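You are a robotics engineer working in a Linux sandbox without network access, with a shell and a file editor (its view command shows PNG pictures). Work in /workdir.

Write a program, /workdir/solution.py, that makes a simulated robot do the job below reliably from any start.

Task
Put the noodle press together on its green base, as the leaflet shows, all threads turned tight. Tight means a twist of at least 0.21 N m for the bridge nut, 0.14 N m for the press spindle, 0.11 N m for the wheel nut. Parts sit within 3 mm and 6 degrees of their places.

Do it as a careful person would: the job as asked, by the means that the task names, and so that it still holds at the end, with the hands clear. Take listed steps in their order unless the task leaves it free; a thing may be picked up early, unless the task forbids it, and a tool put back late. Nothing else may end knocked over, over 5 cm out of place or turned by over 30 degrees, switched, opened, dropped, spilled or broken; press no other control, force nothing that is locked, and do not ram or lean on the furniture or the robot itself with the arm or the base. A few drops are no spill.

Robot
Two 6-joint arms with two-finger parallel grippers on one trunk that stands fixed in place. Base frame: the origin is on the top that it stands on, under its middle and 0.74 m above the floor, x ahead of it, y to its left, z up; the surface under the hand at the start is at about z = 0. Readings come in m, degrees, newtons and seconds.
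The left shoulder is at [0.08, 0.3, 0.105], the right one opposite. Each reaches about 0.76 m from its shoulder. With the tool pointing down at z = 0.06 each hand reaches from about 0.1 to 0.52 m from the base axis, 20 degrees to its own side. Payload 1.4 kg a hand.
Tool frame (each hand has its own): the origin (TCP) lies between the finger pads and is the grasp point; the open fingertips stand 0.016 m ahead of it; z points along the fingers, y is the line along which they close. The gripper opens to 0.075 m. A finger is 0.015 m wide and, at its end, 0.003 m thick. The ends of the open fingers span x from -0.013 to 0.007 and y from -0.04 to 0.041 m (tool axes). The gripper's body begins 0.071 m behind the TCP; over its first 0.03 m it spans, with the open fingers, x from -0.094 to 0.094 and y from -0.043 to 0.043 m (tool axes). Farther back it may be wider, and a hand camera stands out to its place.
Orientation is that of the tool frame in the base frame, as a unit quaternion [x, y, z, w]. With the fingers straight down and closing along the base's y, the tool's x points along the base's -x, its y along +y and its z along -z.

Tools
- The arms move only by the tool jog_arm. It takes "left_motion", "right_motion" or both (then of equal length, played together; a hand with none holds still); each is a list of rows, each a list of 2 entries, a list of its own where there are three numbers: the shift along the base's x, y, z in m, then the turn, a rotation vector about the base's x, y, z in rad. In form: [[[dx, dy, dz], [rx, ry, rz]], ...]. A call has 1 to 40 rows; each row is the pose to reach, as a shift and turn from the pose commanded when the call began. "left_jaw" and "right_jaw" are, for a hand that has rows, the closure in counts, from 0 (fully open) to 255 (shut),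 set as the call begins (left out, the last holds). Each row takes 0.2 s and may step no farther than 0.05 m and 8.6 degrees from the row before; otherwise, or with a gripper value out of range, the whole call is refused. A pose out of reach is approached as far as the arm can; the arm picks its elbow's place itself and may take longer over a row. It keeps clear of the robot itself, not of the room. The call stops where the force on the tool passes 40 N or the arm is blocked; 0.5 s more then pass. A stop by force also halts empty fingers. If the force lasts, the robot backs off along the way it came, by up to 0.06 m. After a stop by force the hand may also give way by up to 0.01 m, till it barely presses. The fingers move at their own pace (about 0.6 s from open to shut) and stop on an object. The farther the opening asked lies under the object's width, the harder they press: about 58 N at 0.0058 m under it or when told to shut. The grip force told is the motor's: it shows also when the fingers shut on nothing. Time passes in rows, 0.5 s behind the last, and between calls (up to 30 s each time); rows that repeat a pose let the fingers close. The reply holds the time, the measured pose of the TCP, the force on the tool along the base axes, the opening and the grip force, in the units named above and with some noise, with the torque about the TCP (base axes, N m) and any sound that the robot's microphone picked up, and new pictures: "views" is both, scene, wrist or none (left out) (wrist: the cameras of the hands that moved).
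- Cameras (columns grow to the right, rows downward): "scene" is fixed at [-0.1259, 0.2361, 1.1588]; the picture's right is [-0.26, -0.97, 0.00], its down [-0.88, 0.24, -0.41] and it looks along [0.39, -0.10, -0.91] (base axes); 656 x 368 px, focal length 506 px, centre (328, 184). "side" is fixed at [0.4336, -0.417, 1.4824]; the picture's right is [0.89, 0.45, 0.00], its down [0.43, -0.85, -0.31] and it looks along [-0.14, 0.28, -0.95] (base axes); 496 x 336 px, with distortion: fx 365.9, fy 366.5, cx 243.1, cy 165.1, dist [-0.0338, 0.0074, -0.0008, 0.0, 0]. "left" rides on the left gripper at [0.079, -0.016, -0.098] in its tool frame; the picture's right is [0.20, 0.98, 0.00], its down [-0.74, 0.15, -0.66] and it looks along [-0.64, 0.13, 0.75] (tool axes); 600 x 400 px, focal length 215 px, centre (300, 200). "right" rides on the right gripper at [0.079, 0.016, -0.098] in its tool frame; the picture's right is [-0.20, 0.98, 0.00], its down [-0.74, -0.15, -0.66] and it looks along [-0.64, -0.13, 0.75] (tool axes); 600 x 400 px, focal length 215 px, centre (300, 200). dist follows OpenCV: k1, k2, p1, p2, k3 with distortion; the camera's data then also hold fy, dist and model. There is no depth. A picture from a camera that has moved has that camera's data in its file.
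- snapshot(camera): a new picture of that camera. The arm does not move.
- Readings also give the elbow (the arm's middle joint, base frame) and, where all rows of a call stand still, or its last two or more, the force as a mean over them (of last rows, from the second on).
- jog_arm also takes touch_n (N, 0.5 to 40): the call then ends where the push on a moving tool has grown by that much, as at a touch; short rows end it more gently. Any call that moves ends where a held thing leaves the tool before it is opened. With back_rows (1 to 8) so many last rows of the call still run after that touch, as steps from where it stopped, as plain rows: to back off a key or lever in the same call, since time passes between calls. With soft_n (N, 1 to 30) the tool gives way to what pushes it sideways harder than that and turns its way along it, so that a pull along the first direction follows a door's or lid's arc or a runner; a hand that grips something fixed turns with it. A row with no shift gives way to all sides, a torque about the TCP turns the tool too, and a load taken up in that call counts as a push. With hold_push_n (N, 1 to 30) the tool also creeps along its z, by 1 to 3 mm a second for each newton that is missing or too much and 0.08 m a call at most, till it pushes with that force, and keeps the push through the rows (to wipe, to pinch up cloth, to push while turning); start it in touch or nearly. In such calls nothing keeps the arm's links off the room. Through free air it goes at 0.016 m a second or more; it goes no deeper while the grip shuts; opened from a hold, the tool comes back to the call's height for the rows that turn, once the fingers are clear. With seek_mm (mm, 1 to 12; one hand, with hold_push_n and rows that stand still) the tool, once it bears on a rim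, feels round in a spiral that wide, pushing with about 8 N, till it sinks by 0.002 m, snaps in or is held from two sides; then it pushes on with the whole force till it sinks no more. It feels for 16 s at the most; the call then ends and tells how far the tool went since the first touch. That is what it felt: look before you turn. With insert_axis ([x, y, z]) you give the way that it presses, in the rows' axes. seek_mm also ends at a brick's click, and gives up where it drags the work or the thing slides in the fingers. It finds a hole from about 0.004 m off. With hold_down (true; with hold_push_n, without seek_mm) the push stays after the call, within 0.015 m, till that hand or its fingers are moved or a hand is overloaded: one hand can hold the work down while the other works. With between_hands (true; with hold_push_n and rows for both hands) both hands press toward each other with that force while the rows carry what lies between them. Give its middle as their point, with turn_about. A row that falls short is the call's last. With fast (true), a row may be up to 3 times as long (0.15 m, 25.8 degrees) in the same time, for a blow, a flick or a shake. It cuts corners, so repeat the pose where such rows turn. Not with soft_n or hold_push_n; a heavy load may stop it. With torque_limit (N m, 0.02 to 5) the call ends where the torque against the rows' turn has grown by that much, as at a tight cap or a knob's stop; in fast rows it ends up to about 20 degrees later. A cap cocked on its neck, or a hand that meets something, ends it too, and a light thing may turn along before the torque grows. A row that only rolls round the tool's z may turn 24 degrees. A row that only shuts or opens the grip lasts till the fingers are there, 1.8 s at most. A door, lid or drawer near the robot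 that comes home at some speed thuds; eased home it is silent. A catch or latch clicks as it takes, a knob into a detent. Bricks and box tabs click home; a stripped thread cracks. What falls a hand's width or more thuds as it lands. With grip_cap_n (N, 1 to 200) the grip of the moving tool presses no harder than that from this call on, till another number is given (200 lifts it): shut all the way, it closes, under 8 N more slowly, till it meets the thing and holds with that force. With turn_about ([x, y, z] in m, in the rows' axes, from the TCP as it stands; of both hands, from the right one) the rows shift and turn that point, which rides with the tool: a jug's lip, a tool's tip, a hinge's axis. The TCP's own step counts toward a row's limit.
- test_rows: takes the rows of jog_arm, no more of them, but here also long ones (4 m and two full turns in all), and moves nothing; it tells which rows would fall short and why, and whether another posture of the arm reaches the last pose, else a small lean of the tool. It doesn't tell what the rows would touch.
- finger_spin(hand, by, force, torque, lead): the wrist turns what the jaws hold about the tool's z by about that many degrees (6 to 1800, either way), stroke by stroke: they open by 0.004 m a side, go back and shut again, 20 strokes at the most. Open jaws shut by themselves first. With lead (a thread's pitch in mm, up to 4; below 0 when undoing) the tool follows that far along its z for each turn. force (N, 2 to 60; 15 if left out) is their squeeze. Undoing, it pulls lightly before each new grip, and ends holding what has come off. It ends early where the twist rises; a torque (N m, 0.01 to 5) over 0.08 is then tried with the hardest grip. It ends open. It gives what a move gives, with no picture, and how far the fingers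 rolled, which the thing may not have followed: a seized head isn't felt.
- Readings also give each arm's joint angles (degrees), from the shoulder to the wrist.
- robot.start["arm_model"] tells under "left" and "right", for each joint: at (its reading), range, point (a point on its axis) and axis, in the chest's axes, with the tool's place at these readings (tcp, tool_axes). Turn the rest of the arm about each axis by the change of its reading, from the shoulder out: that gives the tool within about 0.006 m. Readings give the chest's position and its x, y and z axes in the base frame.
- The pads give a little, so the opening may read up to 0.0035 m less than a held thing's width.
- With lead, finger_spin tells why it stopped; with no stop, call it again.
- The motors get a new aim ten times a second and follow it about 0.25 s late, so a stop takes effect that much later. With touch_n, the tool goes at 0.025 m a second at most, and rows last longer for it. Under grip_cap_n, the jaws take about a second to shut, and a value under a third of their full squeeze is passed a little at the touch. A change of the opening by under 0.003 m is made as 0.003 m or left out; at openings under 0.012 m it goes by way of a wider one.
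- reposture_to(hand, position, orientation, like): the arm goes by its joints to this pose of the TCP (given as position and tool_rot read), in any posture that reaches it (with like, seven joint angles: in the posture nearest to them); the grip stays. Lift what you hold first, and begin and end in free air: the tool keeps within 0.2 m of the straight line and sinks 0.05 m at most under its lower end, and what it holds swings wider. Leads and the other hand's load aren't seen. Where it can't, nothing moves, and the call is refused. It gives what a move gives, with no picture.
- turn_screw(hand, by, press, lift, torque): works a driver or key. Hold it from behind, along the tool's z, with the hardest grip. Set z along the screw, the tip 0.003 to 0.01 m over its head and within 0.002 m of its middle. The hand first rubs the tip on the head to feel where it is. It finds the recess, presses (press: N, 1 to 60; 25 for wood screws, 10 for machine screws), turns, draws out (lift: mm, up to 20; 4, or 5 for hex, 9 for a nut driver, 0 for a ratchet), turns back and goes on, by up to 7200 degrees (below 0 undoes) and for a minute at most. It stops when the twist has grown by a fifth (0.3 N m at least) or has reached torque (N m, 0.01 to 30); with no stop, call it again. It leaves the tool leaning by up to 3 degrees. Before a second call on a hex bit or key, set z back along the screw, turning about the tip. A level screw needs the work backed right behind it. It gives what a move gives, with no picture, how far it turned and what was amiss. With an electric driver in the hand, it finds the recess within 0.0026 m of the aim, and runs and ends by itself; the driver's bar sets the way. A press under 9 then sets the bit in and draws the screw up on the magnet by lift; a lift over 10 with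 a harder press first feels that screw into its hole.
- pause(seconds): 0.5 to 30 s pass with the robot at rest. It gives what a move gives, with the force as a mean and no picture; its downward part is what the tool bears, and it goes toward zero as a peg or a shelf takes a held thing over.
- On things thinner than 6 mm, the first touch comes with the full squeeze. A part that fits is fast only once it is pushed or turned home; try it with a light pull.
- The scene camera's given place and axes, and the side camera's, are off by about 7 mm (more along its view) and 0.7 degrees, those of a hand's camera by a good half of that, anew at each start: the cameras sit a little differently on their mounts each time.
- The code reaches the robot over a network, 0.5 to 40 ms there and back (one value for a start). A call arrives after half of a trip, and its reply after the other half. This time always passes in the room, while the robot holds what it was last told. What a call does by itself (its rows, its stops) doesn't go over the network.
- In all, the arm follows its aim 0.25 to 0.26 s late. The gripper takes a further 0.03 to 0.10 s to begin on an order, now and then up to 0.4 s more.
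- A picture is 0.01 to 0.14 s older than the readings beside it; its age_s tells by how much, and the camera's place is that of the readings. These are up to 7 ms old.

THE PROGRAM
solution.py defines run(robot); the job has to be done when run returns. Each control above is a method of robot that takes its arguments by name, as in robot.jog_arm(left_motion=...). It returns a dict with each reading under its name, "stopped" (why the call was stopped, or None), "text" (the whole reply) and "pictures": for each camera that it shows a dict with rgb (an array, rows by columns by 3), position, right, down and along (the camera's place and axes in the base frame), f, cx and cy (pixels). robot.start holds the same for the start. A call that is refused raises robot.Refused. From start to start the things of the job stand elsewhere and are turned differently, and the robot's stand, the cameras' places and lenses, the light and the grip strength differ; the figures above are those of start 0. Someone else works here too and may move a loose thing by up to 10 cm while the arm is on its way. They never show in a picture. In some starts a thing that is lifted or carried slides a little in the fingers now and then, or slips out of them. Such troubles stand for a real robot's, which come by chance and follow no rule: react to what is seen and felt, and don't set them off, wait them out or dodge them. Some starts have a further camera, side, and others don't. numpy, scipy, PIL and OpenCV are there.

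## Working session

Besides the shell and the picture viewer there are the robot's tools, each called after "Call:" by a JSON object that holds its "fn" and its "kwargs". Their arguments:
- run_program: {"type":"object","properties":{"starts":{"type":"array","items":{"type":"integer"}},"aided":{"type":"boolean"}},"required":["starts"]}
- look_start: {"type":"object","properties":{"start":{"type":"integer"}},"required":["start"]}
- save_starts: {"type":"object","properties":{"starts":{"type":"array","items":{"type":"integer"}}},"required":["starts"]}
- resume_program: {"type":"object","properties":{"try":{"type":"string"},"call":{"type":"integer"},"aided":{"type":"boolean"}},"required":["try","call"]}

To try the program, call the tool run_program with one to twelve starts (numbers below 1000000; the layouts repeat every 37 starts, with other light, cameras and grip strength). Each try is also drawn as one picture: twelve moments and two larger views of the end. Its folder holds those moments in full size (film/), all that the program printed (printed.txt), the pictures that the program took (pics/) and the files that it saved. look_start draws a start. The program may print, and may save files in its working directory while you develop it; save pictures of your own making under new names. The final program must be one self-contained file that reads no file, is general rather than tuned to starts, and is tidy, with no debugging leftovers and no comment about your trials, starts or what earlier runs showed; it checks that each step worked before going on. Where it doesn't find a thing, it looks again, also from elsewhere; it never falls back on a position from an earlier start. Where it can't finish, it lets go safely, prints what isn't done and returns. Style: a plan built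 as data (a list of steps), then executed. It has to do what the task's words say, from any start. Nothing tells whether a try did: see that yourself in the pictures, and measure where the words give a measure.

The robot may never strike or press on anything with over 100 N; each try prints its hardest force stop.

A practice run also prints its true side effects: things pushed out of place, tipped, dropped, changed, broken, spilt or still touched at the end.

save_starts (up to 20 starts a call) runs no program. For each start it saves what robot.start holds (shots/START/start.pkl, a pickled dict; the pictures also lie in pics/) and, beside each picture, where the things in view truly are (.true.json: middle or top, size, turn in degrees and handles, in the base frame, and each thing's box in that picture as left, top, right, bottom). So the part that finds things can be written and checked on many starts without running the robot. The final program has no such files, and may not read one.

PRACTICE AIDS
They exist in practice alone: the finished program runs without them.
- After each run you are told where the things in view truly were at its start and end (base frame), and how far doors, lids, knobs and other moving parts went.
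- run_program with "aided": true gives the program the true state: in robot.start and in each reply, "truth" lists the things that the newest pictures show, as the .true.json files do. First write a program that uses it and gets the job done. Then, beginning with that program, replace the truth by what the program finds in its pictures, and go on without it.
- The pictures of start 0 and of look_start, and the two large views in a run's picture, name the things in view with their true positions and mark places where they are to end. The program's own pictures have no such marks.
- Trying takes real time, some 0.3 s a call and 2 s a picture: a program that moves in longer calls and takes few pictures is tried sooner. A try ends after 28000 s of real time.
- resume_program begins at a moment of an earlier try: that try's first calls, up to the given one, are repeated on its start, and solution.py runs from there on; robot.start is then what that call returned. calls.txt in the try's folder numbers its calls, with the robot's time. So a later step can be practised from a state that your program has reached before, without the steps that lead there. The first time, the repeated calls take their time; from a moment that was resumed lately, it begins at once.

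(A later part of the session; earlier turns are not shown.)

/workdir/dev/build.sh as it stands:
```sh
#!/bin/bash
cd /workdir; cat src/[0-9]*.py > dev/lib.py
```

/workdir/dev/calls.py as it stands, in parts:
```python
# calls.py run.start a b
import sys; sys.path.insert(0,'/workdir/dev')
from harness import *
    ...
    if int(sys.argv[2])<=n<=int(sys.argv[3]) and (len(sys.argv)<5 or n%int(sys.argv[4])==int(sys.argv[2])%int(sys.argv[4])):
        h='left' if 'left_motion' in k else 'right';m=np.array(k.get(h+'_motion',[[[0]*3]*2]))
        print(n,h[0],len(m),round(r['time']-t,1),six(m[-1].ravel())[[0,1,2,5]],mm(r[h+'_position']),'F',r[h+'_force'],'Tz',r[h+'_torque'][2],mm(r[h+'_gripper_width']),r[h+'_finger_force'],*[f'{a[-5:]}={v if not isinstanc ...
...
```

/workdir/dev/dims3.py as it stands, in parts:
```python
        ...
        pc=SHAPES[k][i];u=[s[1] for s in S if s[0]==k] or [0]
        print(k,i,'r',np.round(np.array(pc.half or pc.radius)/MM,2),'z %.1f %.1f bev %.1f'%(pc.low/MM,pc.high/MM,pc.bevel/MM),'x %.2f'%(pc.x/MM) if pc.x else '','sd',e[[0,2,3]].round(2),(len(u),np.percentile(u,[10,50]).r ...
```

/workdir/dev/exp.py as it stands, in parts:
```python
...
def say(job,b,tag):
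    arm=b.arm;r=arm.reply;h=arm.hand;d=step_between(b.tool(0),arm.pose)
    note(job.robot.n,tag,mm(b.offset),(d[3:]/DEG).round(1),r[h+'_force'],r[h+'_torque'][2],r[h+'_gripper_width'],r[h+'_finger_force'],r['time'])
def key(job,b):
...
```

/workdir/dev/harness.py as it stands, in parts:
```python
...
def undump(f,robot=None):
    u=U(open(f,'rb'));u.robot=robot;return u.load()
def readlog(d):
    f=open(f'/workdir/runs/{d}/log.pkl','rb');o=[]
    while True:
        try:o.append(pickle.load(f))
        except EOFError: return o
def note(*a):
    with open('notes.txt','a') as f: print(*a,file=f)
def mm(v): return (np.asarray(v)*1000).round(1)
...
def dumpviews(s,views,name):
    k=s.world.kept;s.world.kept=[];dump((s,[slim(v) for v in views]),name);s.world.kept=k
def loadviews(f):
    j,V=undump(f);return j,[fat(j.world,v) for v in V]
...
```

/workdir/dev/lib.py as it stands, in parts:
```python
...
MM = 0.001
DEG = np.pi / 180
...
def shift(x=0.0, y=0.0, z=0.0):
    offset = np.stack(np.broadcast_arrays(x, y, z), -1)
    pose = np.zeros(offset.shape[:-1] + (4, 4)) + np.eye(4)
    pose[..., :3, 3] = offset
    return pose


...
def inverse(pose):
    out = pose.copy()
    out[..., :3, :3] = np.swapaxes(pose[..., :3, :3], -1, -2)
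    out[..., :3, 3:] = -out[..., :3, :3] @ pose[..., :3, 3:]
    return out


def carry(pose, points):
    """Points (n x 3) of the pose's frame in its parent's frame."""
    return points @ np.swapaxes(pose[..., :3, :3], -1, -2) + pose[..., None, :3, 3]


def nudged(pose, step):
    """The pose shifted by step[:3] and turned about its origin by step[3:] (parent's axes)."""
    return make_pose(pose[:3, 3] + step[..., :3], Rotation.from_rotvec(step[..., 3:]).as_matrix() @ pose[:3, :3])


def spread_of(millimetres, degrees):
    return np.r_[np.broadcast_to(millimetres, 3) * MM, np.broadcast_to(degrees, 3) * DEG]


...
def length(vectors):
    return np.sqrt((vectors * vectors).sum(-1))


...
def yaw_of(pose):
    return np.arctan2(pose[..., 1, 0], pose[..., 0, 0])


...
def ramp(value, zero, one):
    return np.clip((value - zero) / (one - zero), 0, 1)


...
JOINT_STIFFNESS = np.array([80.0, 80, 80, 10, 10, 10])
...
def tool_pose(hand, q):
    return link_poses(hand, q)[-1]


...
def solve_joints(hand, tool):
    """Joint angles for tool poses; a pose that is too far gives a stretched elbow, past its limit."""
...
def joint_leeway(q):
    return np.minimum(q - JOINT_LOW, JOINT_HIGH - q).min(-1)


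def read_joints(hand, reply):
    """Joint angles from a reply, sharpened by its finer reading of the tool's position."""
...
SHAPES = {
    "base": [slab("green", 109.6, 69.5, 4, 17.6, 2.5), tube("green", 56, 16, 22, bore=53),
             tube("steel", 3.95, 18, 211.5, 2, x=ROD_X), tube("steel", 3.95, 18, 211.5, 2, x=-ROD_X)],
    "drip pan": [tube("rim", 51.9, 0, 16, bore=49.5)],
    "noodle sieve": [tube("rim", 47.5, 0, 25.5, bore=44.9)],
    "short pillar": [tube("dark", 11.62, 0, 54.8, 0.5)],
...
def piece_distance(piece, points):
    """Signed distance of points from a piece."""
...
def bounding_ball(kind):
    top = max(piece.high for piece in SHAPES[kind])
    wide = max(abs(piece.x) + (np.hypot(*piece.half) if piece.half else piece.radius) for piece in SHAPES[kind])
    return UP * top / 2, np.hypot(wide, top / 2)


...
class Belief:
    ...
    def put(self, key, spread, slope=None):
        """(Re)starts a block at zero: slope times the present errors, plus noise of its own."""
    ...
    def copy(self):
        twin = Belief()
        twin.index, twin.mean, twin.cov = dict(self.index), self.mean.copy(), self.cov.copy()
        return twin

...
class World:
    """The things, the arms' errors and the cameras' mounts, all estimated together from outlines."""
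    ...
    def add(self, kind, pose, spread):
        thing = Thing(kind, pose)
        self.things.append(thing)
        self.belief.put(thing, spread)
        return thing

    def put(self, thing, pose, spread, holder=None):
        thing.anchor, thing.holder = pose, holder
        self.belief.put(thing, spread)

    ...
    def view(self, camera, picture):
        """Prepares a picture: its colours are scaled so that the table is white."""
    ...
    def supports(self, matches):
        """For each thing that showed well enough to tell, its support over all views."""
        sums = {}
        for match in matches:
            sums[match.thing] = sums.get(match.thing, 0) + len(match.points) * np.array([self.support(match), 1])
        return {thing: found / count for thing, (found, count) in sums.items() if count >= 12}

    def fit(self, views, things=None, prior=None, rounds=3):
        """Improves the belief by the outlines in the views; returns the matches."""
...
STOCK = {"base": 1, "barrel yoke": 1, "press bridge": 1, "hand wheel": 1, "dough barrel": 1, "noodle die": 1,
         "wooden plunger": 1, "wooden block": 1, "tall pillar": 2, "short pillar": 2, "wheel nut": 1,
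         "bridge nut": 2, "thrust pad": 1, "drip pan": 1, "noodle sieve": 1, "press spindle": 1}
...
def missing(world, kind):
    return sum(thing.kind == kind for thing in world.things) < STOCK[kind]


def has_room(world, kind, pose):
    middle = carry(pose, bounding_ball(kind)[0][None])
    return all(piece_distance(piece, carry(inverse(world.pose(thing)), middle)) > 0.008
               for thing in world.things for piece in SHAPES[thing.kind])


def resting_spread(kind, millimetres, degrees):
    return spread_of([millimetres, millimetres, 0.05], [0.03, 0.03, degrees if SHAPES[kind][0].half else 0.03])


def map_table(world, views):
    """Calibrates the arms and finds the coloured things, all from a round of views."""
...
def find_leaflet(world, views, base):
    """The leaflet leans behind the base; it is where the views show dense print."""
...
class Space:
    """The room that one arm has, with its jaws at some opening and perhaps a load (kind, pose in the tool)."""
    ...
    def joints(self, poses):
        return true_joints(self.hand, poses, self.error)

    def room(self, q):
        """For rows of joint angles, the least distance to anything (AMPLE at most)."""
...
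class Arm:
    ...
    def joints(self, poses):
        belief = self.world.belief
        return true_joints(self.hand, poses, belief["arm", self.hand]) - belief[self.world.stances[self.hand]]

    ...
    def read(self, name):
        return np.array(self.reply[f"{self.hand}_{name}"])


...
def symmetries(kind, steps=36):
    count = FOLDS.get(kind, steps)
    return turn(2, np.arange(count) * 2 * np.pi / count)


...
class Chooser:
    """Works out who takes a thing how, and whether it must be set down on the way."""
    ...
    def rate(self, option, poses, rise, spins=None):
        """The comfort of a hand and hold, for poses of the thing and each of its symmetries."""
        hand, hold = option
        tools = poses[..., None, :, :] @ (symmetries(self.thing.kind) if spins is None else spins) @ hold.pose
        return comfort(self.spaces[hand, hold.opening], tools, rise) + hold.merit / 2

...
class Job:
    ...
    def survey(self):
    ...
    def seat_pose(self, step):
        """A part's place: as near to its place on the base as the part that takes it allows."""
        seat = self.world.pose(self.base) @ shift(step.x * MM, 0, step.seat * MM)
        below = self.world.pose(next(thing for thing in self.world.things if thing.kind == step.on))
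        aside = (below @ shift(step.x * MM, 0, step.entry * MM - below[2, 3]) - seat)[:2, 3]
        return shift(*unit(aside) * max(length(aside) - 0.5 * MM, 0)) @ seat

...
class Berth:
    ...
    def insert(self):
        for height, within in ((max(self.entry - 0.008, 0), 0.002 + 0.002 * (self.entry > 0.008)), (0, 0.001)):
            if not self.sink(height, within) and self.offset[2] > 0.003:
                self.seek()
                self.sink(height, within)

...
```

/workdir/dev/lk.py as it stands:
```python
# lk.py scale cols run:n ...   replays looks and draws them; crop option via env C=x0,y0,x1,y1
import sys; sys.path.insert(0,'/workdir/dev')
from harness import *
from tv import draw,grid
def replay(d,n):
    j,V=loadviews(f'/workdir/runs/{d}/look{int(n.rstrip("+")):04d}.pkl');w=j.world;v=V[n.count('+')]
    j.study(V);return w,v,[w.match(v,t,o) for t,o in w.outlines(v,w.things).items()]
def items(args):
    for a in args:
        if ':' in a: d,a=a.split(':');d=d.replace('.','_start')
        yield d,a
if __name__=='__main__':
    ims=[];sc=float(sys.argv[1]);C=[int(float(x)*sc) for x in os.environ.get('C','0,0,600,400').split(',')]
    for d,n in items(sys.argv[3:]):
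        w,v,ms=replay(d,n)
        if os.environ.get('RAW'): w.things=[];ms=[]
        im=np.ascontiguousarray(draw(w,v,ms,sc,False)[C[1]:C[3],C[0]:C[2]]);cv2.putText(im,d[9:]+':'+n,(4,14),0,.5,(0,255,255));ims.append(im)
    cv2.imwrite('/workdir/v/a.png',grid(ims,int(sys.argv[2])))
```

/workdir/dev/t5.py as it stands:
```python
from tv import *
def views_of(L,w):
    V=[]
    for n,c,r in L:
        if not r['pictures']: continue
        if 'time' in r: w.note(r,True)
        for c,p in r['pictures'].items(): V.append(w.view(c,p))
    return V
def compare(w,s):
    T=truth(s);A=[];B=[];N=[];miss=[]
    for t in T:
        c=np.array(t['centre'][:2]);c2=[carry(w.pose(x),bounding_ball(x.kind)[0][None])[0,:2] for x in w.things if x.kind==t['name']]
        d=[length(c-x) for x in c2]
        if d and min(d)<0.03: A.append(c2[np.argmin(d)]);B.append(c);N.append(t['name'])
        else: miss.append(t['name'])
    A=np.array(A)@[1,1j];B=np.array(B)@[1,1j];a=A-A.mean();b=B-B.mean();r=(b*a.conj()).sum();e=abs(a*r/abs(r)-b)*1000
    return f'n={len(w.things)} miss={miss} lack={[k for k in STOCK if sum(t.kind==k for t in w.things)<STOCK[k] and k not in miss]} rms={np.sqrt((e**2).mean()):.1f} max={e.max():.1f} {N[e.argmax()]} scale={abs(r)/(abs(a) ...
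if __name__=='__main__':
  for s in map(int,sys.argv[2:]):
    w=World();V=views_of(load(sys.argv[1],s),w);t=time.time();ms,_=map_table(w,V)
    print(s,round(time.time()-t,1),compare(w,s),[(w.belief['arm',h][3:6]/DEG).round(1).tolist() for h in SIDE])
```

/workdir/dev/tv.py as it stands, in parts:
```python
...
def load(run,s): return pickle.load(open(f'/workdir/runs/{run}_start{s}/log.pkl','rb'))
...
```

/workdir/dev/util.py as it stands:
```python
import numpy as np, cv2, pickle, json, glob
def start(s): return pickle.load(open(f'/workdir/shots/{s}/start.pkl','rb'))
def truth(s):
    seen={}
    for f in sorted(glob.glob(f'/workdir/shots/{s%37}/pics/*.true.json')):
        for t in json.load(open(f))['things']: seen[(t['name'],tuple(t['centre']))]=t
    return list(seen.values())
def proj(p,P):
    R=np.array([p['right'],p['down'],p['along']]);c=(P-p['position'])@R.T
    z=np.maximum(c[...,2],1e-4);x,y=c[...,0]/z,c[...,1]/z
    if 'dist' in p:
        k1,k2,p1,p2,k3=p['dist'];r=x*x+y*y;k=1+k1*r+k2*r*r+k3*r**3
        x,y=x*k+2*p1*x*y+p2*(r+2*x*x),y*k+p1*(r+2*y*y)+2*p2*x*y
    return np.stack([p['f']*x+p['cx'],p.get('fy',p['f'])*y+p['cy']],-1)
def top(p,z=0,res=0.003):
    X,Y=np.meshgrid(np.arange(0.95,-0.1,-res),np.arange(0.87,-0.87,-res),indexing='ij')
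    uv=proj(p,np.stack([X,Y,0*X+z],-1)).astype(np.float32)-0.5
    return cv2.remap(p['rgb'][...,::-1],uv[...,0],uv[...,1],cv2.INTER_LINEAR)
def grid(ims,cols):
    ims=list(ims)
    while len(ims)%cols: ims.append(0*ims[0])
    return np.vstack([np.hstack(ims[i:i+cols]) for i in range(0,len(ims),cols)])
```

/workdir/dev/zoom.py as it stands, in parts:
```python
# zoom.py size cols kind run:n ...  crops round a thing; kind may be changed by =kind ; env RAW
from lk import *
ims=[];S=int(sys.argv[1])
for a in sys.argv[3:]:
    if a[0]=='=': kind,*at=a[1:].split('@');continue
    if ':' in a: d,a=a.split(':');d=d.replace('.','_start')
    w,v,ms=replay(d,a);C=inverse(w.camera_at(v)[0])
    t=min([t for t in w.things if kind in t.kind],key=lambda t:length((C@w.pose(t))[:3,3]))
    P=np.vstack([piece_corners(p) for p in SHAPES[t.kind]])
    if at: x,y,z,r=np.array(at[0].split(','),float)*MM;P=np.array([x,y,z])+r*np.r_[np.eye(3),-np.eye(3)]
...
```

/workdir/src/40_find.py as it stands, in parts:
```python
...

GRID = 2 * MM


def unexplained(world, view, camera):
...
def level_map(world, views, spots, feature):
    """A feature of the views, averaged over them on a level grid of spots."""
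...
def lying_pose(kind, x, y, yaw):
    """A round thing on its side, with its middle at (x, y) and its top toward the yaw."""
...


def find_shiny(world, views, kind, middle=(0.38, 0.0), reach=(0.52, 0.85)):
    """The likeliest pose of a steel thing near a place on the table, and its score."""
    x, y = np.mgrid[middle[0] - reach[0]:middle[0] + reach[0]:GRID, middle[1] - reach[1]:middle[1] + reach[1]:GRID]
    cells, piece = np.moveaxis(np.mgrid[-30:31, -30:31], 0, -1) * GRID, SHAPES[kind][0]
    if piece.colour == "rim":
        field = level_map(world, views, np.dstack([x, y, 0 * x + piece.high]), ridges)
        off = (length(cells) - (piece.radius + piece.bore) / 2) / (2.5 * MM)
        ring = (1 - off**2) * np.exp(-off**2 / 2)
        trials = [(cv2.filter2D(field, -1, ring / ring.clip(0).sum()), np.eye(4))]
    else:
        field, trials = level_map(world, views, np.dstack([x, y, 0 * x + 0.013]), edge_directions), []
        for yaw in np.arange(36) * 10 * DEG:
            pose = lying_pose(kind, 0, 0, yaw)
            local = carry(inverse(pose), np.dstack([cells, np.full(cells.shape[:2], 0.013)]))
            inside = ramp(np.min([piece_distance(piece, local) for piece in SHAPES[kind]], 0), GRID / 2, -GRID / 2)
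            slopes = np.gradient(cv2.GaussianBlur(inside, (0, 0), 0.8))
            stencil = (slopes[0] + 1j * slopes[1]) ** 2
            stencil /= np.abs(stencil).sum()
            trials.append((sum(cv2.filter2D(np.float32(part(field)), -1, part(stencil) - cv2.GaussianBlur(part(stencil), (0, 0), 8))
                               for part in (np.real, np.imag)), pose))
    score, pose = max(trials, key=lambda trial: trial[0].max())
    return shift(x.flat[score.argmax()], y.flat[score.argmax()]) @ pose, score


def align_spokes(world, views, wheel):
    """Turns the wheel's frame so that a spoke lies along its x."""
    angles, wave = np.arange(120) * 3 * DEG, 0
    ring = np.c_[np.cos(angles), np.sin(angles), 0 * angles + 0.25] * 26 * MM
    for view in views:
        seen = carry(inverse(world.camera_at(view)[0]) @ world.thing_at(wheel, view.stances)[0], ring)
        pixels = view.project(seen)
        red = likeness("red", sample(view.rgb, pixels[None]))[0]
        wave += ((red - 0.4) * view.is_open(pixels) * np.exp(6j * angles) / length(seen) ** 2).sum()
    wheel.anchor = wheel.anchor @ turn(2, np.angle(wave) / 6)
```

```bash
cd /workdir; cat > dev/twist.py <<'E'
import sys; sys.path.insert(0,'/workdir/dev')
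from harness import *
L=[e for e in readlog(sys.argv[1].replace('.','_start')) if 'time' in e[3]]
for (_,_,_,r0),(n,name,k,r) in zip(L,L[1:]):
    h='left' if 'left_motion' in k else 'right'
    if int(sys.argv[2])<=n<=int(sys.argv[3]) and k.get(h+'_jaw')==255 and len(k[h+'_motion'])>2:
        m=np.array(k[h+'_motion']).reshape(-1,6);P=tool_pose(h,read_joints(h,r0));Q=solve_joints(h,nudged(P,m));q=read_joints(h,r)
        d=(Q[-1]-Q[-3])/abs(m[-1,5]-m[-3,5]);t=JOINT_STIFFNESS*(Q[-1]-q)
        print(n,len(m),r[h+'_finger_force'],'tau',t.round(2),'d',d.round(2),'Tz %.2f'%(t@d),r[h+'_torque'][2]-r0[h+'_torque'][2] and round(r[h+'_torque'][2]-r0[h+'_torque'][2],2))
E
python dev/twist.py 016.3 540 570; python dev/twist.py 016.3 627 650
```

```text
546 9 13.4 tau [-0.04 -0.17  0.5  -0.07 -0.07  0.2 ] d [ 0.22 -0.38  0.38 -0.59 -0.63  1.19] Tz 0.57 0.2
549 9 18.7 tau [ 0.92 -0.6   0.71 -0.14 -0.25  0.4 ] d [ 0.22 -0.38  0.38 -0.59 -0.63  1.19] Tz 1.41 0.22
552 9 29.0 tau [ 0.47 -0.75  0.86 -0.15 -0.24  0.42] d [ 0.22 -0.38  0.38 -0.59 -0.63  1.19] Tz 1.44 0.29
555 9 27.5 tau [ 0.54 -0.26  0.35 -0.09 -0.22  0.38] d [ 0.22 -0.38  0.38 -0.59 -0.63  1.19] Tz 0.99 0.37
558 9 36.2 tau [ 0.25 -0.46  0.32 -0.12 -0.16  0.48] d [ 0.22 -0.38  0.38 -0.59 -0.63  1.19] Tz 1.10 0.54
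561 9 55.2 tau [ 0.62 -0.48  0.46 -0.13 -0.29  0.53] d [ 0.22 -0.38  0.38 -0.59 -0.63  1.19] Tz 1.38 0.38
564 9 54.9 tau [ 0.27 -0.74  0.44 -0.13 -0.23  0.59] d [ 0.22 -0.38  0.38 -0.59 -0.63  1.19] Tz 1.43 0.33
567 9 55.1 tau [-0.1  -0.21  0.2  -0.05 -0.13  0.38] d [ 0.22 -0.38  0.38 -0.59 -0.63  1.19] Tz 0.70 0.35
627 23 31.5 tau [ 0.5   0.12  0.11  0.04 -0.16  0.16] d [ 0.12  0.71 -0.79  1.24 -0.41  1.57] Tz 0.43 0.08
629 23 32.0 tau [ 0.32  0.69 -0.48  0.18 -0.03  0.22] d [ 0.12  0.71 -0.79  1.24 -0.41  1.57] Tz 1.48 0.07
631 23 32.7 tau [ 0.09  0.21  0.    0.04 -0.05  0.05] d [ 0.12  0.71 -0.79  1.24 -0.41  1.57] Tz 0.30 0.05
633 23 31.1 tau [ 0.39  0.75 -0.95  0.24 -0.09  0.27] d [ 0.12  0.71 -0.79  1.24 -0.41  1.57] Tz 2.09 0.06
635 23 32.8 tau [  2.76  10.37 -11.42   2.29  -1.02   3.13] d [ 0.12  0.71 -0.79  1.24 -0.41  1.57] Tz 24.87 -0.13
638 8 30.9 tau [ 0.31 -0.37 -0.32  0.07 -0.22  0.2 ] d [ 0.23 -0.54  0.57 -0.86 -0.69  1.29] Tz 0.44 0.16
641 8 40.3 tau [ 0.26 -0.89  1.06 -0.16 -0.21  0.3 ] d [ 0.23 -0.54  0.57 -0.86 -0.69  1.29] Tz 1.80 0.24
643 8 54.9 tau [-0.07 -1.11  1.1  -0.17 -0.15  0.34] d [ 0.23 -0.54  0.57 -0.86 -0.69  1.29] Tz 1.88 0.22
645 8 55.1 tau [ 0.43 -0.53  0.08  0.   -0.33  0.41] d [ 0.23 -0.54  0.57 -0.86 -0.69  1.29] Tz 1.17 0.49
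```

```bash
cd /workdir; head -1 runs/015_start3/notes.txt; export OMP_NUM_THREADS=1; C=100,120,500,400 python dev/lk.py 2.4 1 016.3:655; cat dev/t10.py | cut -c1-200 | head -30
```

```text
spindle miss [44.5 29.3 -0.1 -0.   0.  94. ]
from t5 import *
def second(sc):
    i=np.unravel_index(sc.argmax(),sc.shape);c=sc.copy();c[max(i[0]-20,0):i[0]+20,max(i[1]-20,0):i[1]+20]=0;return '%.2f/%.2f'%(sc.max(),c.max())
ims=[]
for s in map(int,sys.argv[2:]):
    w=World();V=views_of(load(sys.argv[1],s),w);t=time.time();ms,_=map_table(w,V);t1=time.time()
    base=[x for x in w.things if x.kind=='base'][0]
    lf=find_leaflet(w,V,base);t2=time.time();o=[]
    for k in ('noodle sieve','drip pan','press spindle'):
        P,sc=find_shiny(w,V,k);x=w.add(k,P,resting_spread(k,3,3));o.append(second(sc))
    print(s,np.round([t1-t,t2-t1,time.time()-t2],1),compare(w,s),o)
    for th,pts,sz in ((x,np.array([[0,0,0.],[0,0,.071]]),None),(lf,np.array([[0,-.21,0],[0,.21,0],[.297,.21,0],[.297,-.21,0]]),1)):
        pr=lambda v:v.project(carry(inverse(w.camera_at(v)[0])@w.pose(th),pts))
        v=max(V,key=lambda v:v.is_open(pr(v)).sum()*1000+min(np.ptp(pr(v),axis=0).max(),900)*(v.camera in SIDE));p=pr(v).clip(0,v.size);mid=(p.min(0)+p.max(0))/2;k=150/np.ptp(p,axis=0).max()/1.3
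        A=np.array([[k,0,75-k*mid[0]],[0,k,75-k*mid[1]]]);im=cv2.warpAffine(v.raw[...,::-1],A,(150,150));q=np.int32((pr(v)-.5)@A[:,:2].T+A[:,2])
        if sz: cv2.polylines(im,[q],True,(255,0,255))
        else: cv2.circle(im,tuple(q[0].tolist()),2,(255,0,255),-1);cv2.circle(im,tuple(q[1].tolist()),2,(0,255,0),-1);cv2.putText(im,str(s),(2,12),0,.4,(0,0,255))
        ims.append(im)
cv2.imwrite('../v/a.png',grid(ims,12))
```

View /workdir/v/a.png

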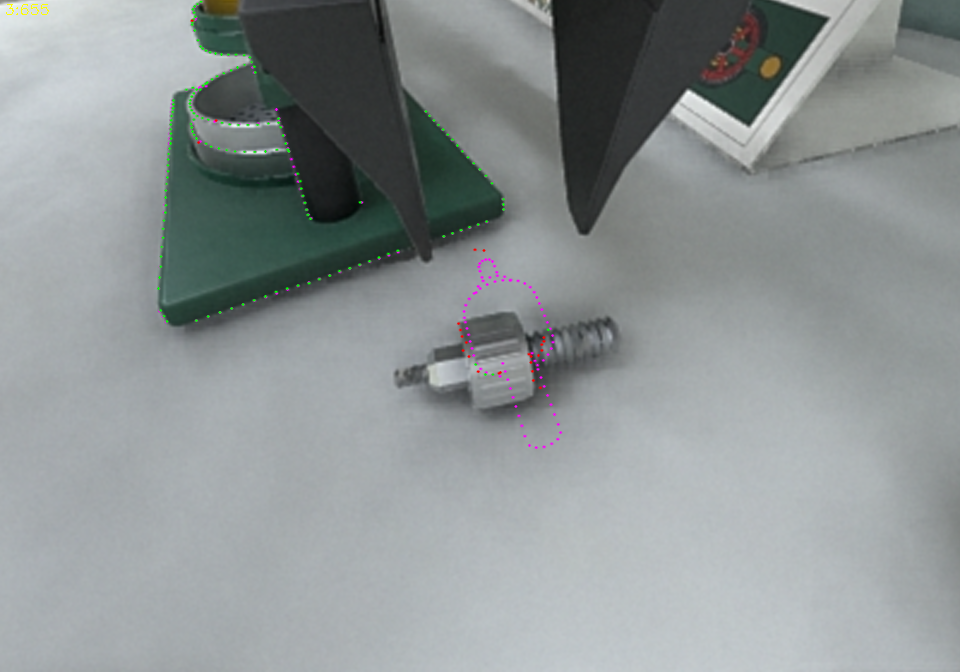

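```bash
cd /workdir; cat dev/t5.py | cut -c1-220 | head -24; python - <<'E'
f='src/40_find.py';s=open(f).read()
a=s.index('def find_shiny');b=s.index('def align_spokes')
s=s[:a]+'''def shiny_guesses(world, views, kind, middle, reach):
    """The likeliest poses of a steel thing within reach of a place on the table."""
    low, high = np.maximum(middle - reach, TABLE[0]), np.minimum(middle + reach, TABLE[1])
    x, y = np.mgrid[low[0]:high[0]:GRID, low[1]:high[1]:GRID]
    cells, piece = np.moveaxis(np.mgrid[-30:31, -30:31], 0, -1) * GRID, SHAPES[kind][0]
    if piece.colour == "rim":
        field = level_map(world, views, np.dstack([x, y, 0 * x + piece.high]), ridges)
        off = (length(cells) - (piece.radius + piece.bore) / 2) / (2.5 * MM)
        ring = (1 - off**2) * np.exp(-off**2 / 2)
        poses, scores = [np.eye(4)], [cv2.filter2D(field, -1, ring / ring.clip(0).sum())]
    else:
        field = level_map(world, views, np.dstack([x, y, 0 * x + 0.013]), edge_directions)
        poses, scores = lying_pose(kind, 0, 0, np.arange(24) * 15 * DEG), []
        for pose in poses:
            local = carry(inverse(pose), np.dstack([cells, np.full(cells.shape[:2], 0.013)]))
            inside = ramp(np.min([piece_distance(piece, local) for piece in SHAPES[kind]], 0), GRID / 2, -GRID / 2)
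            slopes = np.gradient(cv2.GaussianBlur(inside, (0, 0), 0.8))
            stencil = (slopes[0] + 1j * slopes[1]) ** 2
            stencil /= np.abs(stencil).sum()
            scores.append(sum(cv2.filter2D(np.float32(part(field)), -1, part(stencil) - cv2.GaussianBlur(part(stencil), (0, 0), 8))
                              for part in (np.real, np.imag)))
    best, guesses = np.max(scores, 0), []
    for _ in range(12):
        cell = best.argmax()
        guesses.append(shift(x.flat[cell], y.flat[cell]) @ poses[np.argmax([score.flat[cell] for score in scores])])
        best[np.hypot(x - x.flat[cell], y - y.flat[cell]) < 0.04] = -np.inf
    return guesses


'''+s[b:]
s=s.replace("GRID = 2 * MM\n","GRID = 2 * MM\nTABLE = np.array([(-0.14, -0.9), (0.9, 0.9)])\n")
open(f,'w').write(s)
E
bash dev/build.sh; sed -i 's/note(r,True)/note(r)/' dev/t5.py
```

```text
from tv import *
def views_of(L,w):
    V=[]
    for n,c,r in L:
        if not r['pictures']: continue
        if 'time' in r: w.note(r,True)
        for c,p in r['pictures'].items(): V.append(w.view(c,p))
    return V
def compare(w,s):
    T=truth(s);A=[];B=[];N=[];miss=[]
    for t in T:
        c=np.array(t['centre'][:2]);c2=[carry(w.pose(x),bounding_ball(x.kind)[0][None])[0,:2] for x in w.things if x.kind==t['name']]
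        d=[length(c-x) for x in c2]
        if d and min(d)<0.03: A.append(c2[np.argmin(d)]);B.append(c);N.append(t['name'])
        else: miss.append(t['name'])
    A=np.array(A)@[1,1j];B=np.array(B)@[1,1j];a=A-A.mean();b=B-B.mean();r=(b*a.conj()).sum();e=abs(a*r/abs(r)-b)*1000
    return f'n={len(w.things)} miss={miss} lack={[k for k in STOCK if sum(t.kind==k for t in w.things)<STOCK[k] and k not in miss]} rms={np.sqrt((e**2).mean()):.1f} max={e.max():.1f} {N[e.argmax()]} scale={abs(r)/(abs(a)
if __name__=='__main__':
  for s in map(int,sys.argv[2:]):
    w=World();V=views_of(load(sys.argv[1],s),w);t=time.time();ms,_=map_table(w,V)
    print(s,round(time.time()-t,1),compare(w,s),[(w.belief['arm',h][3:6]/DEG).round(1).tolist() for h in SIDE])
```

```bash
cd /workdir/dev; mkdir -p ../cache; cat > surveys.py <<'E'
from harness import *
from tv import load,draw,grid,truth
import glob
def raw(d):
    if d.startswith('006'):
        w=World()
        for n,c,r in load('006',int(d[9:])):
            if not r['pictures']: continue
            if 'time' in r: w.note(r)
            for c,p in r['pictures'].items(): w.kept.append(w.view(c,p))
        return w,w.kept
    j,V=loadviews(f'/workdir/runs/{d}/survey.pkl');j.world.kept=V;return j.world,V
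def mapped(d):
    f=f'/workdir/cache/{d}.pkl'
    if not os.path.exists(f):
        w,V=raw(d);map_table(w,V);find_leaflet(w,V,[x for x in w.things if x.kind=='base'][0]);j=Job.__new__(Job);j.world=w;dumpviews(j,V,f)
    j,V=loadviews(f);j.world.kept=V;return j.world,V
SETS=[f'006_start{s}' for s in range(1,12)]+[f'015_start{s}' for s in range(4)]
def dist(d,kind,P): return min([length(np.array(t['centre'][:2])-carry(P,bounding_ball(kind)[0][None])[0,:2]) for t in truth(int(d[9:])%37) if t['name']==kind]+[9])
E
cat > t21.py <<'E'
from surveys import *
for d in SETS[int(sys.argv[1])::2]:
    w,V=mapped(d);o=[]
    for k in ('noodle sieve','drip pan','press spindle'):
        t0=time.time();G=[g for g in shiny_guesses(w,V,k,np.array([.38,0]),1) if has_room(w,k,g)][:3 if k!='press spindle' else 7];t1=time.time();x=w.add(k,G[0],resting_spread(k,3,3));B=w.belief;S=[]
        for g in G:
            w.belief=B.copy();w.put(x,g,spread_of([2.5,2.5,.05],[.03,.03,6]));S.append(w.supports(w.fit(V,[x])).get(x,0))
        w.belief=B;w.put(x,G[np.argmax(S)],resting_spread(k,3,3))
        o.append(' '.join('%02d%s'%(100*s,'*'*int(dist(d,k,g)<0.02)) for s,g in zip(S,G)))
    print(d,' | '.join(o),'%.1f %.1f'%(t1-t0,time.time()-t1),[k for k in STOCK if missing(w,k)],flush=True)
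E
export OMP_NUM_THREADS=1; (python t21.py 0 > /tmp/a0 2>&1 & python t21.py 1 > /tmp/a1 2>&1; wait); cat /tmp/a0 /tmp/a1 | tail -30
```

```text
Traceback (most recent call last):
  File "/workdir/dev/t21.py", line 3, in <module>
    w,V=mapped(d);o=[]
        ~~~~~~^^^
  File "/workdir/dev/surveys.py", line 16, in mapped
    w,V=raw(d);map_table(w,V);find_leaflet(w,V,[x for x in w.things if x.kind=='base'][0]);j=Job.__new__(Job);j.world=w;dumpviews(j,V,f)
        ~~~^^^
  File "/workdir/dev/surveys.py", line 7, in raw
    for n,c,r in load('006',int(d[9:])):
                 ~~~~^^^^^^^^^^^^^^^^^^
  File "/workdir/dev/tv.py", line 5, in load
    def load(run,s): return pickle.load(open(f'/workdir/runs/{run}_start{s}/log.pkl','rb'))
                                        ~~~~^^^^^^^^^^^^^^^^^^^^^^^^^^^^^^^^^^^^^^^^^^^^^^
FileNotFoundError: [Errno 2] No such file or directory: '/workdir/runs/006_start1/log.pkl'
006_start2 79* 47 09 | 88* 08 07 | 61* 06 21 18 23 23 23 3.8 2.5 []
006_start4 96* 08 24 | 70* 14 06 | 77* 21 12 15 23 13 26 3.8 2.6 []
006_start6 87* 35 30 | 72* 08 17 | 39 27 39 78* 32 45 26 3.5 2.4 []
006_start8 99* 30 14 | 77* 12 18 | 44* 28 23 06 16 08 24 3.6 2.6 []
006_start10 91* 26 12 | 62* 13 05 | 25 22 36 39 64* 11 17 3.5 2.4 []
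015_start0 96* 02 10 | 69* 11 19 | 06 13 62* 24 19 16 17 3.6 2.4 []
015_start2 74* 50 10 | 90* 13 20 | 50* 26 18 18 19 07 24 3.6 2.4 ['noodle die']
```

```bash
cd /workdir/dev; ls -d ../runs/00[3-7]* | tr '\n' ' '; sed -i 's/for s in range(1,12)\]/for s in range(2,12)]/' surveys.py; export OMP_NUM_THREADS=1; python t21.py 1 2>&1 | tail -8
```

```text
../runs/003_start0 ../runs/004_start0 ../runs/005_start0 ../runs/006_start0 ../runs/006_start1 ../runs/006_start10 ../runs/006_start11 ../runs/006_start2 ../runs/006_start3 ../runs/006_start4 ../runs/006_start5 ../runs/006_start6 ../runs/006_start7 ../runs/006_start8 ../runs/006_start9 ../runs/007_start0 ../runs/007_start4 ../runs/007_start5 ../runs/007_start9 006_start3 84* 27 33 | 66* 07 08 | 67* 24 26 24 04 20 09 3.4 2.6 []
006_start5 89* 21 17 | 71* 11 15 | 72* 22 25 07 23 28 16 3.8 2.3 []
006_start7 95* 07 13 | 73* 19 11 | 13 52* 13 09 04 35 41 3.6 2.4 []
006_start9 87* 34 50 | 74* 10 08 | 40 66* 30 24 37 20 47 3.9 2.4 []
006_start11 88* 28 21 | 72* 13 09 | 61* 19 19 21 08 05 24 3.6 2.6 []
015_start1 98* 04 16 | 71* 12 30 | 74* 27 26 19 20 17 17 3.8 2.9 []
015_start3 85* 29 11 | 70* 08 12 | 28 67* 06 40 13 11 05 3.7 2.8 []
```

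```bash
cd /workdir; python - <<'E'
f='src/40_find.py';s=open(f).read()
a=s.index('            inside = ramp(np.min');b=s.index('    best, guesses')
s=s[:a]+'''            away = np.min([piece_distance(piece, local) for piece in SHAPES[kind]], 0)
            slopes = np.gradient(cv2.GaussianBlur(ramp(away, GRID / 2, -GRID / 2), (0, 0), 0.8))
            edge, plain = (slopes[0] + 1j * slopes[1]) ** 2, np.abs(away - 0.015) < 0.008
            scores.append(sum(cv2.filter2D(np.float32(part(field)), -1, part(edge) / np.abs(edge).sum()) for part in (np.real, np.imag))
                          - cv2.filter2D(np.float32(np.abs(field)), -1, 1.5 * plain / plain.sum()))
'''+s[b:]
open(f,'w').write(s)
E
bash dev/build.sh; cd dev; sed -i "s/print(d,' | '.join(o)/print(d,o[2]/" t21.py; export OMP_NUM_THREADS=1; (python t21.py 0 > /tmp/a0 2>&1 & python t21.py 1 > /tmp/a1 2>&1; wait); cat /tmp/a0 /tmp/a1 | tail -30
```

```text
006_start2 21 18 06 14 23 10 18 4.4 2.3 []
006_start4 23 13 76* 12 27 21 13 4.3 2.8 []
006_start6 39 27 64 32 27 25 26 4.3 2.5 []
006_start8 28 31 06 22 44* 06 25 4.2 2.7 []
006_start10 11 28 17 12 10 22 22 4.3 2.6 []
015_start0 28 30 17 16 03 14 17 4.1 2.9 []
015_start2 19 16 19 13 24 08 15 4.1 2.7 ['noodle die']
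006_start3 31 24 09 40 32 19 15 4.3 2.3 []
006_start5 72* 05 23 11 21 21 07 4.2 2.7 []
006_start7 04 45 35 41 12 12 26 4.2 2.3 []
006_start9 51 37 24 54 20 43 13 3.9 2.4 []
006_start11 19 61* 18 09 17 17 13 4.4 2.8 []
015_start1 17 10 17 32 15 07 74* 4.2 2.8 []
015_start3 28 24 28 14 36 22 09 4.1 2.5 []
```

```bash
cd /workdir/dev; cat > t22.py <<'E'
from surveys import *
kind='press spindle';x,y=np.mgrid[TABLE[0,0]:TABLE[1,0]:GRID,TABLE[0,1]:TABLE[1,1]:GRID];cells=np.moveaxis(np.mgrid[-30:31,-30:31],0,-1)*GRID
for d in SETS[int(sys.argv[1])::2]:
    w,V=mapped(d)
    for k in ('noodle sieve','drip pan'): w.add(k,shiny_guesses(w,V,k,np.array([.38,0]),1)[0],resting_spread(k,3,3))
    field=level_map(w,V,np.dstack([x,y,0*x+0.013]),edge_directions);A=[];B=[];C=[]
    f=lambda a,b:cv2.filter2D(np.float32(a),-1,np.float32(b))
    for pose in lying_pose(kind,0,0,np.arange(24)*15*DEG):
        local=carry(inverse(pose),np.dstack([cells,np.full(cells.shape[:2],0.013)]));away=np.min([piece_distance(p,local) for p in SHAPES[kind]],0)
        s=np.gradient(cv2.GaussianBlur(ramp(away,GRID/2,-GRID/2),(0,0),0.8));e=(s[0]+1j*s[1])**2;e/=abs(e).sum();pl=abs(away-0.015)<0.008
        A.append(f(field.real,e.real)+f(field.imag,e.imag));B.append(f(field.real,cv2.GaussianBlur(e.real,(0,0),8))+f(field.imag,cv2.GaussianBlur(e.imag,(0,0),8)));C.append(f(abs(field),pl/pl.sum()))
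    A,B,C=map(np.array,(A,B,C));c=[t['centre'] for t in truth(int(d[9:])) if t['name']==kind][0];D=np.hypot(x-c[0],y-c[1]);o=[]
    P=np.dstack([x,y,0*x+0.013]);free=np.min([piece_distance(p,carry(inverse(w.pose(t)),P)) for t in w.things for p in SHAPES[t.kind]],0)>0.015
    for b,k in ((1,0),(1,.2),(1,.4),(0,.5),(.5,.5),(2,0),(2,.2)):
        S=(A-b*B-k*C).max(0);o.append('%.2f'%(S[D<0.02].max()/S[(D>0.05)&free].max()))
    S=(A-B).max(0)*((D>0.05)&free)
    print(d,*o,x.flat[S.argmax()].round(2),y.flat[S.argmax()].round(2),flush=True)
E
export OMP_NUM_THREADS=1; (python t22.py 0 > /tmp/a0 2>&1 & python t22.py 1 > /tmp/a1 2>&1; wait); cat /tmp/a0 /tmp/a1 | tail -30; python - <<'E'
import sys; sys.path.insert(0,'/workdir/dev')
from util import truth; import numpy as np
P=np.array([t['centre'] for s in range(37) for t in truth(s)]);print(P.min(0),P.max(0),np.min([np.hypot(P[:,0]-.06,P[:,1]-y) for y in (.3,-.3)],0).max(),np.min([np.hypot(P[:,0]-.06,P[:,1]-y) for y in (.3,-.3)],0).min())
E
```

```text
006_start2 1.16 1.10 1.03 0.78 0.86 0.92 0.76 -0.07 0.35
006_start4 1.29 1.28 1.28 1.25 1.27 0.76 0.76 -0.14 0.26
006_start6 0.89 0.80 0.71 0.85 0.77 0.89 0.78 -0.11 -0.14
006_start8 1.20 1.19 1.18 0.90 0.99 1.09 1.19 0.32 0.35
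006_start10 0.77 0.75 0.73 0.73 0.73 0.60 0.56 -0.1 0.27
015_start0 0.68 0.70 0.74 1.04 1.02 0.36 0.30 -0.12 -0.21
015_start2 1.08 1.02 0.86 0.71 0.80 0.88 0.81 -0.07 0.36
006_start3 1.01 0.84 0.65 0.57 0.56 0.94 0.74 -0.08 0.65
006_start5 1.23 1.54 1.92 1.40 1.74 0.71 0.79 -0.14 -0.06
006_start7 0.92 0.96 0.90 0.94 0.92 0.74 0.64 -0.08 -0.31
006_start9 0.98 0.92 0.82 0.67 0.70 0.91 0.85 0.84 0.12
006_start11 1.28 1.26 1.24 0.95 1.05 0.80 0.85 0.13 0.66
015_start1 1.24 1.30 1.20 1.23 1.20 0.79 0.76 0.12 -0.81
015_start3 0.87 0.70 0.51 0.48 0.45 0.77 0.55 -0.08 0.65
[ 0.027 -0.759  0.006] [0.808 0.738 0.05 ] 0.7619245369457529 0.09027181176868003
```

```bash
cd /workdir; python - <<'E'
f='src/40_find.py';s=open(f).read()
a=s.index('            edge, plain =');b=s.index('    best, guesses')
s=s[:a]+'''            edge = (slopes[0] + 1j * slopes[1]) ** 2
            edge /= np.abs(edge).sum()
            scores.append(sum(cv2.filter2D(np.float32(part(field)), -1, part(edge) - cv2.GaussianBlur(part(edge), (0, 0), 8))
                              for part in (np.real, np.imag)))
'''+s[b:]
s=s.replace("(-0.14, -0.9)","(-0.02, -0.9)")
open(f,'w').write(s)
E
bash dev/build.sh; python - <<'E'
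import sys; sys.path.insert(0,'/workdir/dev')
from util import truth; import numpy as np
for s in range(37):
    o=[]
    for t in truth(s):
        c=t['centre'];d=np.hypot(c[0]-.06,abs(c[1])-.3)
        if d>0.6 or d<0.125: o.append(f"{t['name']} {c[:2]} {d:.2f}")
    if o: print(s,o)
E
cat dev/t13.py | cut -c1-200 | head -30
```

```text
2 ['noodle sieve [0.545, 0.664] 0.61']
13 ['thrust pad [0.135, -0.201] 0.12']
16 ['noodle die [0.128, -0.209] 0.11']
17 ['noodle die [0.144, -0.212] 0.12']
20 ['thrust pad [0.134, -0.201] 0.12']
27 ['press bridge [0.677, 0.183] 0.63', 'hand wheel [0.808, 0.445] 0.76']
29 ['bridge nut [0.125, -0.231] 0.09']
31 ['barrel yoke [0.663, 0.309] 0.60', 'press bridge [0.732, 0.255] 0.67', 'bridge nut [0.15, -0.293] 0.09']
32 ['dough barrel [0.474, -0.759] 0.62']
34 ['wooden plunger [0.179, -0.295] 0.12']
36 ['short pillar [0.154, -0.25] 0.11']
from tv import *
from util import start
for q in [*SURVEY,PARK]:
    L=link_poses('left',q);b=place_balls(L[-1],hand_balls('left',0.075));print(L[-1][:3,3].round(3),(b[:,2]-b[:,3]).min().round(3),(L[-1]@camera_mount('left'))[:3,3].round(2))
class Fake:
    def __init__(s,n): s.start=start(n);s.P={h:tool_pose(h,read_joints(h,s.start)) for h in SIDE};s.rows=0;s.low=9;s.lee=9;s.n=0
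    def snapshot(s,camera): return s.start
    def jog_arm(s,**k):
        s.n+=1
        for h in SIDE:
            if h+'_motion' in k:
                r=np.array(k[h+'_motion']).reshape(-1,6);P=nudged(s.P[h],r);d=step_between(np.r_[s.P[h][None],P[:-1]],P);assert length(d[:,:3]).max()<0.05 and length(d[:,3:]).max()<0.15
                s.P[h]=P[-1];s.rows+=len(r);s.lee=min(s.lee,joint_leeway(solve_joints(h,P)).min()/DEG)
                if s.n>2: s.low=min(s.low,P[:,2,3].min())
        o=dict(s.start,stopped=None)
        for h in SIDE:
            q=solve_joints(h,s.P[h])/DEG;g=SIDE[h];o[h+'_joint angles']=[-g*q[0],q[1],0,q[2],q[3],g*q[4]+90,-g*q[5]];o[h+'_position']=s.P[h][:3,3];o[h+'_tool_rot']=Rotation.from_matrix(s.P[h][:3,:3]).
        return o
if __name__=='__main__':
  for n in (0,1,25,27,30):
    f=Fake(n);t=time.time();Job(f).gather();print(n,f.n,f.rows,round(f.low,3),round(f.lee,1),round(time.time()-t,1))
```

```bash
cd /workdir/dev; cat > t23.py <<'E'
from exp import *
import glob
F=sorted(glob.glob('/workdir/runs/015_start1/state*'))
j=undump(F[-2]);w=j.world;t=[t for t in w.things if t.kind=='press bridge'][0];c=Chooser(w,t);g=j.seat_pose(PLAN[11])
for o in c.options:
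    a=c.rate(o,w.pose(t),HOVER).max();b=c.rate(o,g,0.053).max()
    if a>0 or b>0 or o[1].width>0.028:
        sp=c.spaces[o[0],o[1].opening];T=g@symmetries(t.kind)@o[1].pose
        print(o[0],round(o[1].width*1000),round(np.degrees(np.arccos(-o[1].pose[2,2]))),round(yaw_of(o[1].pose)/DEG),'%.2f %.2f'%(a,b),*([(joint_leeway(sp.joints(shift(z=.053)@T))/DEG).round(),mm(sp.room(sp.joints(T)))] if o[1].width>0.028 else []))
j=undump(F[-1]);w=j.world;arm=j.arms['left'];sp=Space(w,'left',0.044);T=j.seat_pose(PLAN[11])@symmetries(t.kind)@inverse(w.local(arm.held))
print((sp.joints(shift(z=.05)@T)/DEG).round(),mm(sp.room(sp.joints(T))))
E
python t23.py; grep -h -B4 "^width" ../runs/015_start[13]/notes.txt | grep -E "^(choose|width)" | paste - - | awk '{printf "%s; ", $0}'; grep -h -E "^(PLACED|offset)" ../runs/015_start[13]/notes.txt | paste - - | sed 's/\[(.*)\]//' | cut -c1-120
```

```text
left 30 30 180 2.96 -inf [-47. -12.] [-0.5  6.1]
left 30 40 180 2.91 -inf [-54. -12.] [-9.8 11.8]
left 30 20 180 2.88 -inf [-40. -12.] [ 8.7 -5.3]
left 30 0 180 -inf -inf [-27. -23.] [-6.   8.3]
left 30 20 180 -inf -inf [-20. -36.] [12.2 12.6]
left 26 30 -150 2.82 -inf
left 26 30 150 2.90 -inf
left 26 30 120 2.84 -inf
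left 26 40 -150 2.74 -inf
left 26 40 150 2.85 -inf
left 26 40 120 2.78 -inf
left 26 50 -150 2.58 2.65
left 26 50 -90 2.49 -inf
left 26 50 150 2.75 -inf
left 26 50 120 2.64 -inf
left 26 20 150 2.78 -inf
right 30 30 180 -inf -inf [-17. -55.] [20.7 13.1]
right 30 40 180 -inf -inf [-12. -61.] [20.8 -3.5]
right 30 20 180 -inf -inf [-24. -50.] [20.5 20.3]
right 30 0 180 -inf -inf [-41. -28.] [19.9 19.7]
right 30 20 180 -inf -inf [-47. -14.] [18.9 19.1]
right 26 30 -90 -inf 1.90
right 26 30 120 -inf 2.53
right 26 40 -90 -inf 2.83
right 26 40 150 -inf 2.78
right 26 40 120 -inf 2.86
right 26 50 -120 -inf 1.78
right 26 50 -90 -inf 2.77
right 26 50 150 -inf 2.70
right 26 50 120 -inf 2.82
[[-57.  62.  14. 152.   3. 181.]
 [-56.  44.  18.  69.   2.  -0.]] [-22.5  28. ]
choose drip pan right 0 False 8.5	width 0.0028; choose noodle sieve left 30 False 0.3	width 0.002; choose short pillar left 58 False 0.4	width 0.0227; choose short pillar right 58 False 0.3	width 0.0227; choose barrel yoke left 30 True 1.5	width 0.0658; choose barrel yoke right 30 False 0.8	width 0.0658; choose noodle die right 15 False 0.3	width 0.0538; choose dough barrel right 30 False 0.4	width 0.0529; choose wooden plunger right 35 False 0.3	width 0.0395; choose thrust pad right 30 False 0.2	width 0.0179; choose tall pillar right 45 False 0.4	width 0.0224; choose tall pillar right 45 False 0.3	width 0.0221; choose press bridge left 50 False 0.9	width 0.0252; choose drip pan left 15 False 7.5	width 0.0023; choose noodle sieve left 0 False 0.6	width 0.0032; choose short pillar left 58 False 0.4	width 0.0231; choose short pillar right 20 True 10.8	width 0.0221; choose short pillar left 58 False 0.4	width 0.0229; choose barrel yoke left 40 False 0.8	width 0.0668; choose noodle die left 30 False 2.9	width 0.0538; choose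 dough barrel left 30 False 0.6	width 0.0527; choose wooden plunger right 35 True 1.0	width 0.0391; choose wooden plunger left 35 False 0.2	width 0.0397; choose thrust pad left 30 False 0.2	width 0.0181; choose tall pillar left 45 False 0.3	width 0.0231; choose tall pillar left 45 False 0.4	width 0.0231; choose press bridge left 30 False 0.8	width 0.0262; choose bridge nut left 42 False 0.4	width 0.0269; offset [-0.4 -0.3  2.6] [1.4 0.1 6.7]	PLACED drip pan  [-0.4 -0.8  0.5  0.2 -0.3]
offset [1.3 0.3 0.8] [ 1.4 -2.5  1.1]	PLACED noodle sieve  [ 0.8  0.4  0.3 -0.2 -0.3]
offset [ 1.2 -1.6  0.5] [-0.1  1.1  2.3]	PLACED short pillar  [ 0.5 -0.6 -0.3 -7.5 -8.6]
offset [0.3 0.2 0.4] [-0.2  1.   0.7]	PLACED short pillar  [-0.3  0.5  0.2  0.1 -0.4]
offset [-1.  -1.4  1.1] [-0.2  0.7  0.2]	PLACED barrel yoke  [-0.8 -1.4  0.5  0.1 -1.1]
offset [ 0.2 -0.4  1.7] [0.8 1.  5.6]	PLACED noodle die  [ 0.6  0.7  1.3  0.3 -0.2]
offset [ 0.3 -0.   0.4] [1.3 1.3 0.6]	PLACED dough barrel  [0.4 0.1 0.4 0.1 0.4]
offset [-0.1 -0.1  1.1] [1.7 0.5 2.9]	PLACED wooden plunger  [ 0.8 -0.   1.   0.1 -0.7]
offset [1.3 1.  1.8] [-0.2  0.1  3.1]	PLACED thrust pad  [ 1.4  1.5  1.2  1.7 -2.1]
offset [-0.2 -0.4  0.6] [-0.5  0.6  1.2]	PLACED tall pillar  [-0.  -0.3  0.1 -0.1  0. ]
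offset [-0.3  0.4  0.4] [0.7 0.1 1.4]	PLACED tall pillar  [-0.2  0.5  0.1  0.1 -0. ]
offset [-0.1 -0.6  1.2] [ 2.2 -0.5  1. ]	PLACED drip pan  [-1.   0.3  0.4  0.2  0.9]
offset [ 0.9 -0.2  2.6] [2.3 0.3 8. ]	PLACED noodle sieve  [-0.4 -0.8  0.5  0.2 -0.6]
offset [ 0.2 -0.2  0.4] [ 0.   0.6 -0.5]	PLACED short pillar  [-0.4  0.1  0.2 -0.  -0.1]
offset [ 0.5 -0.2  0.2] [-1.1  1.3  1.8]	PLACED short pillar  [ 0.4 -0.3 -0.   0.2  0.3]
offset [-0.5 -0.2  2.4] [-1.7  4.2  6.2]	PLACED barrel yoke  [-0.9 -0.3  0.8  0.1  0.2]
offset [ 0.9 -0.   1.4] [-0.3 -0.5  6.1]	PLACED noodle die  [ 0.5  0.8  0.9  1.4 -0.4]
offset [-0.4  0.2 -0. ] [ 1.  -0.6 -0.9]	PLACED dough barrel  [-0.1  0.4  0.4 -0.1  0.1]
offset [0.7 1.1 1. ] [ 0.3 -0.6  1.3]	PLACED wooden plunger  [ 0.9  1.2  0.9  0.4 -0.3]
offset [1.6 0.4 1.8] [ 0.7 -0.3  4.1]	PLACED thrust pad  [ 1.5  0.1  1.6 -0.  -1.2]
offset [-1.3 -0.6  0.3] [1.7 1.9 1.4]	PLACED tall pillar  [-1.6 -0.7  0.2 -0.1  0.2]
offset [ 0.8 -0.4  0.3] [-1.1 -0.4  1.8]	PLACED tall pillar  [ 1.3 -0.6  0.1 -0.1 -0.6]
offset [0.1 0.4 1.1] [ 0.3 -0.9  1.5]	PLACED press bridge  [-0.2  0.2  0.6  0.1 -0.1]
```

```bash
cd /workdir; grep -E "look.*short pillar" runs/015_start1/notes.txt | head -7; N=$(grep -E "look.*short pillar" runs/015_start1/notes.txt | sed -n '5,7p' | cut -d' ' -f1 | tr '\n' ' '); set -- $N; export OMP_NUM_THREADS=1; python dev/zoom.py 260 6 =short 015.1:$1 $1+ $2 $2+ $3 $3+
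```

```text
95 look l short pillar sup 0.94 base 0.86 [ 0.3 -0.   0.  -0.   0.   0. ] 
97 look l short pillar sup 0.94 base 0.81 [ 0.2 -0.3 -0.   0.  -0.   0. ] 
101 look l short pillar sup 0.94 base 0.83 [ 0.4  0.5 -0.4 -0.4  0.5  0.3] 
104 look lr short pillar sup 1.00 base 0.90 [-0.  -0.1  0.1  0.  -0.1 -0.4] 
106 look lr short pillar sup 0.87 base 0.89 [-0.1  0.   0.1 -0.  -0.2 -0. ] 
115 look lr short pillar sup 0.82 base 0.76 [ -0.6   0.    0.2  -1.3 -13.5   1.4] MOVED
118 look lr short pillar sup 0.71 base 0.79 [-0.7  0.9 -0.7  2.2  2.2 -0.1] 
```

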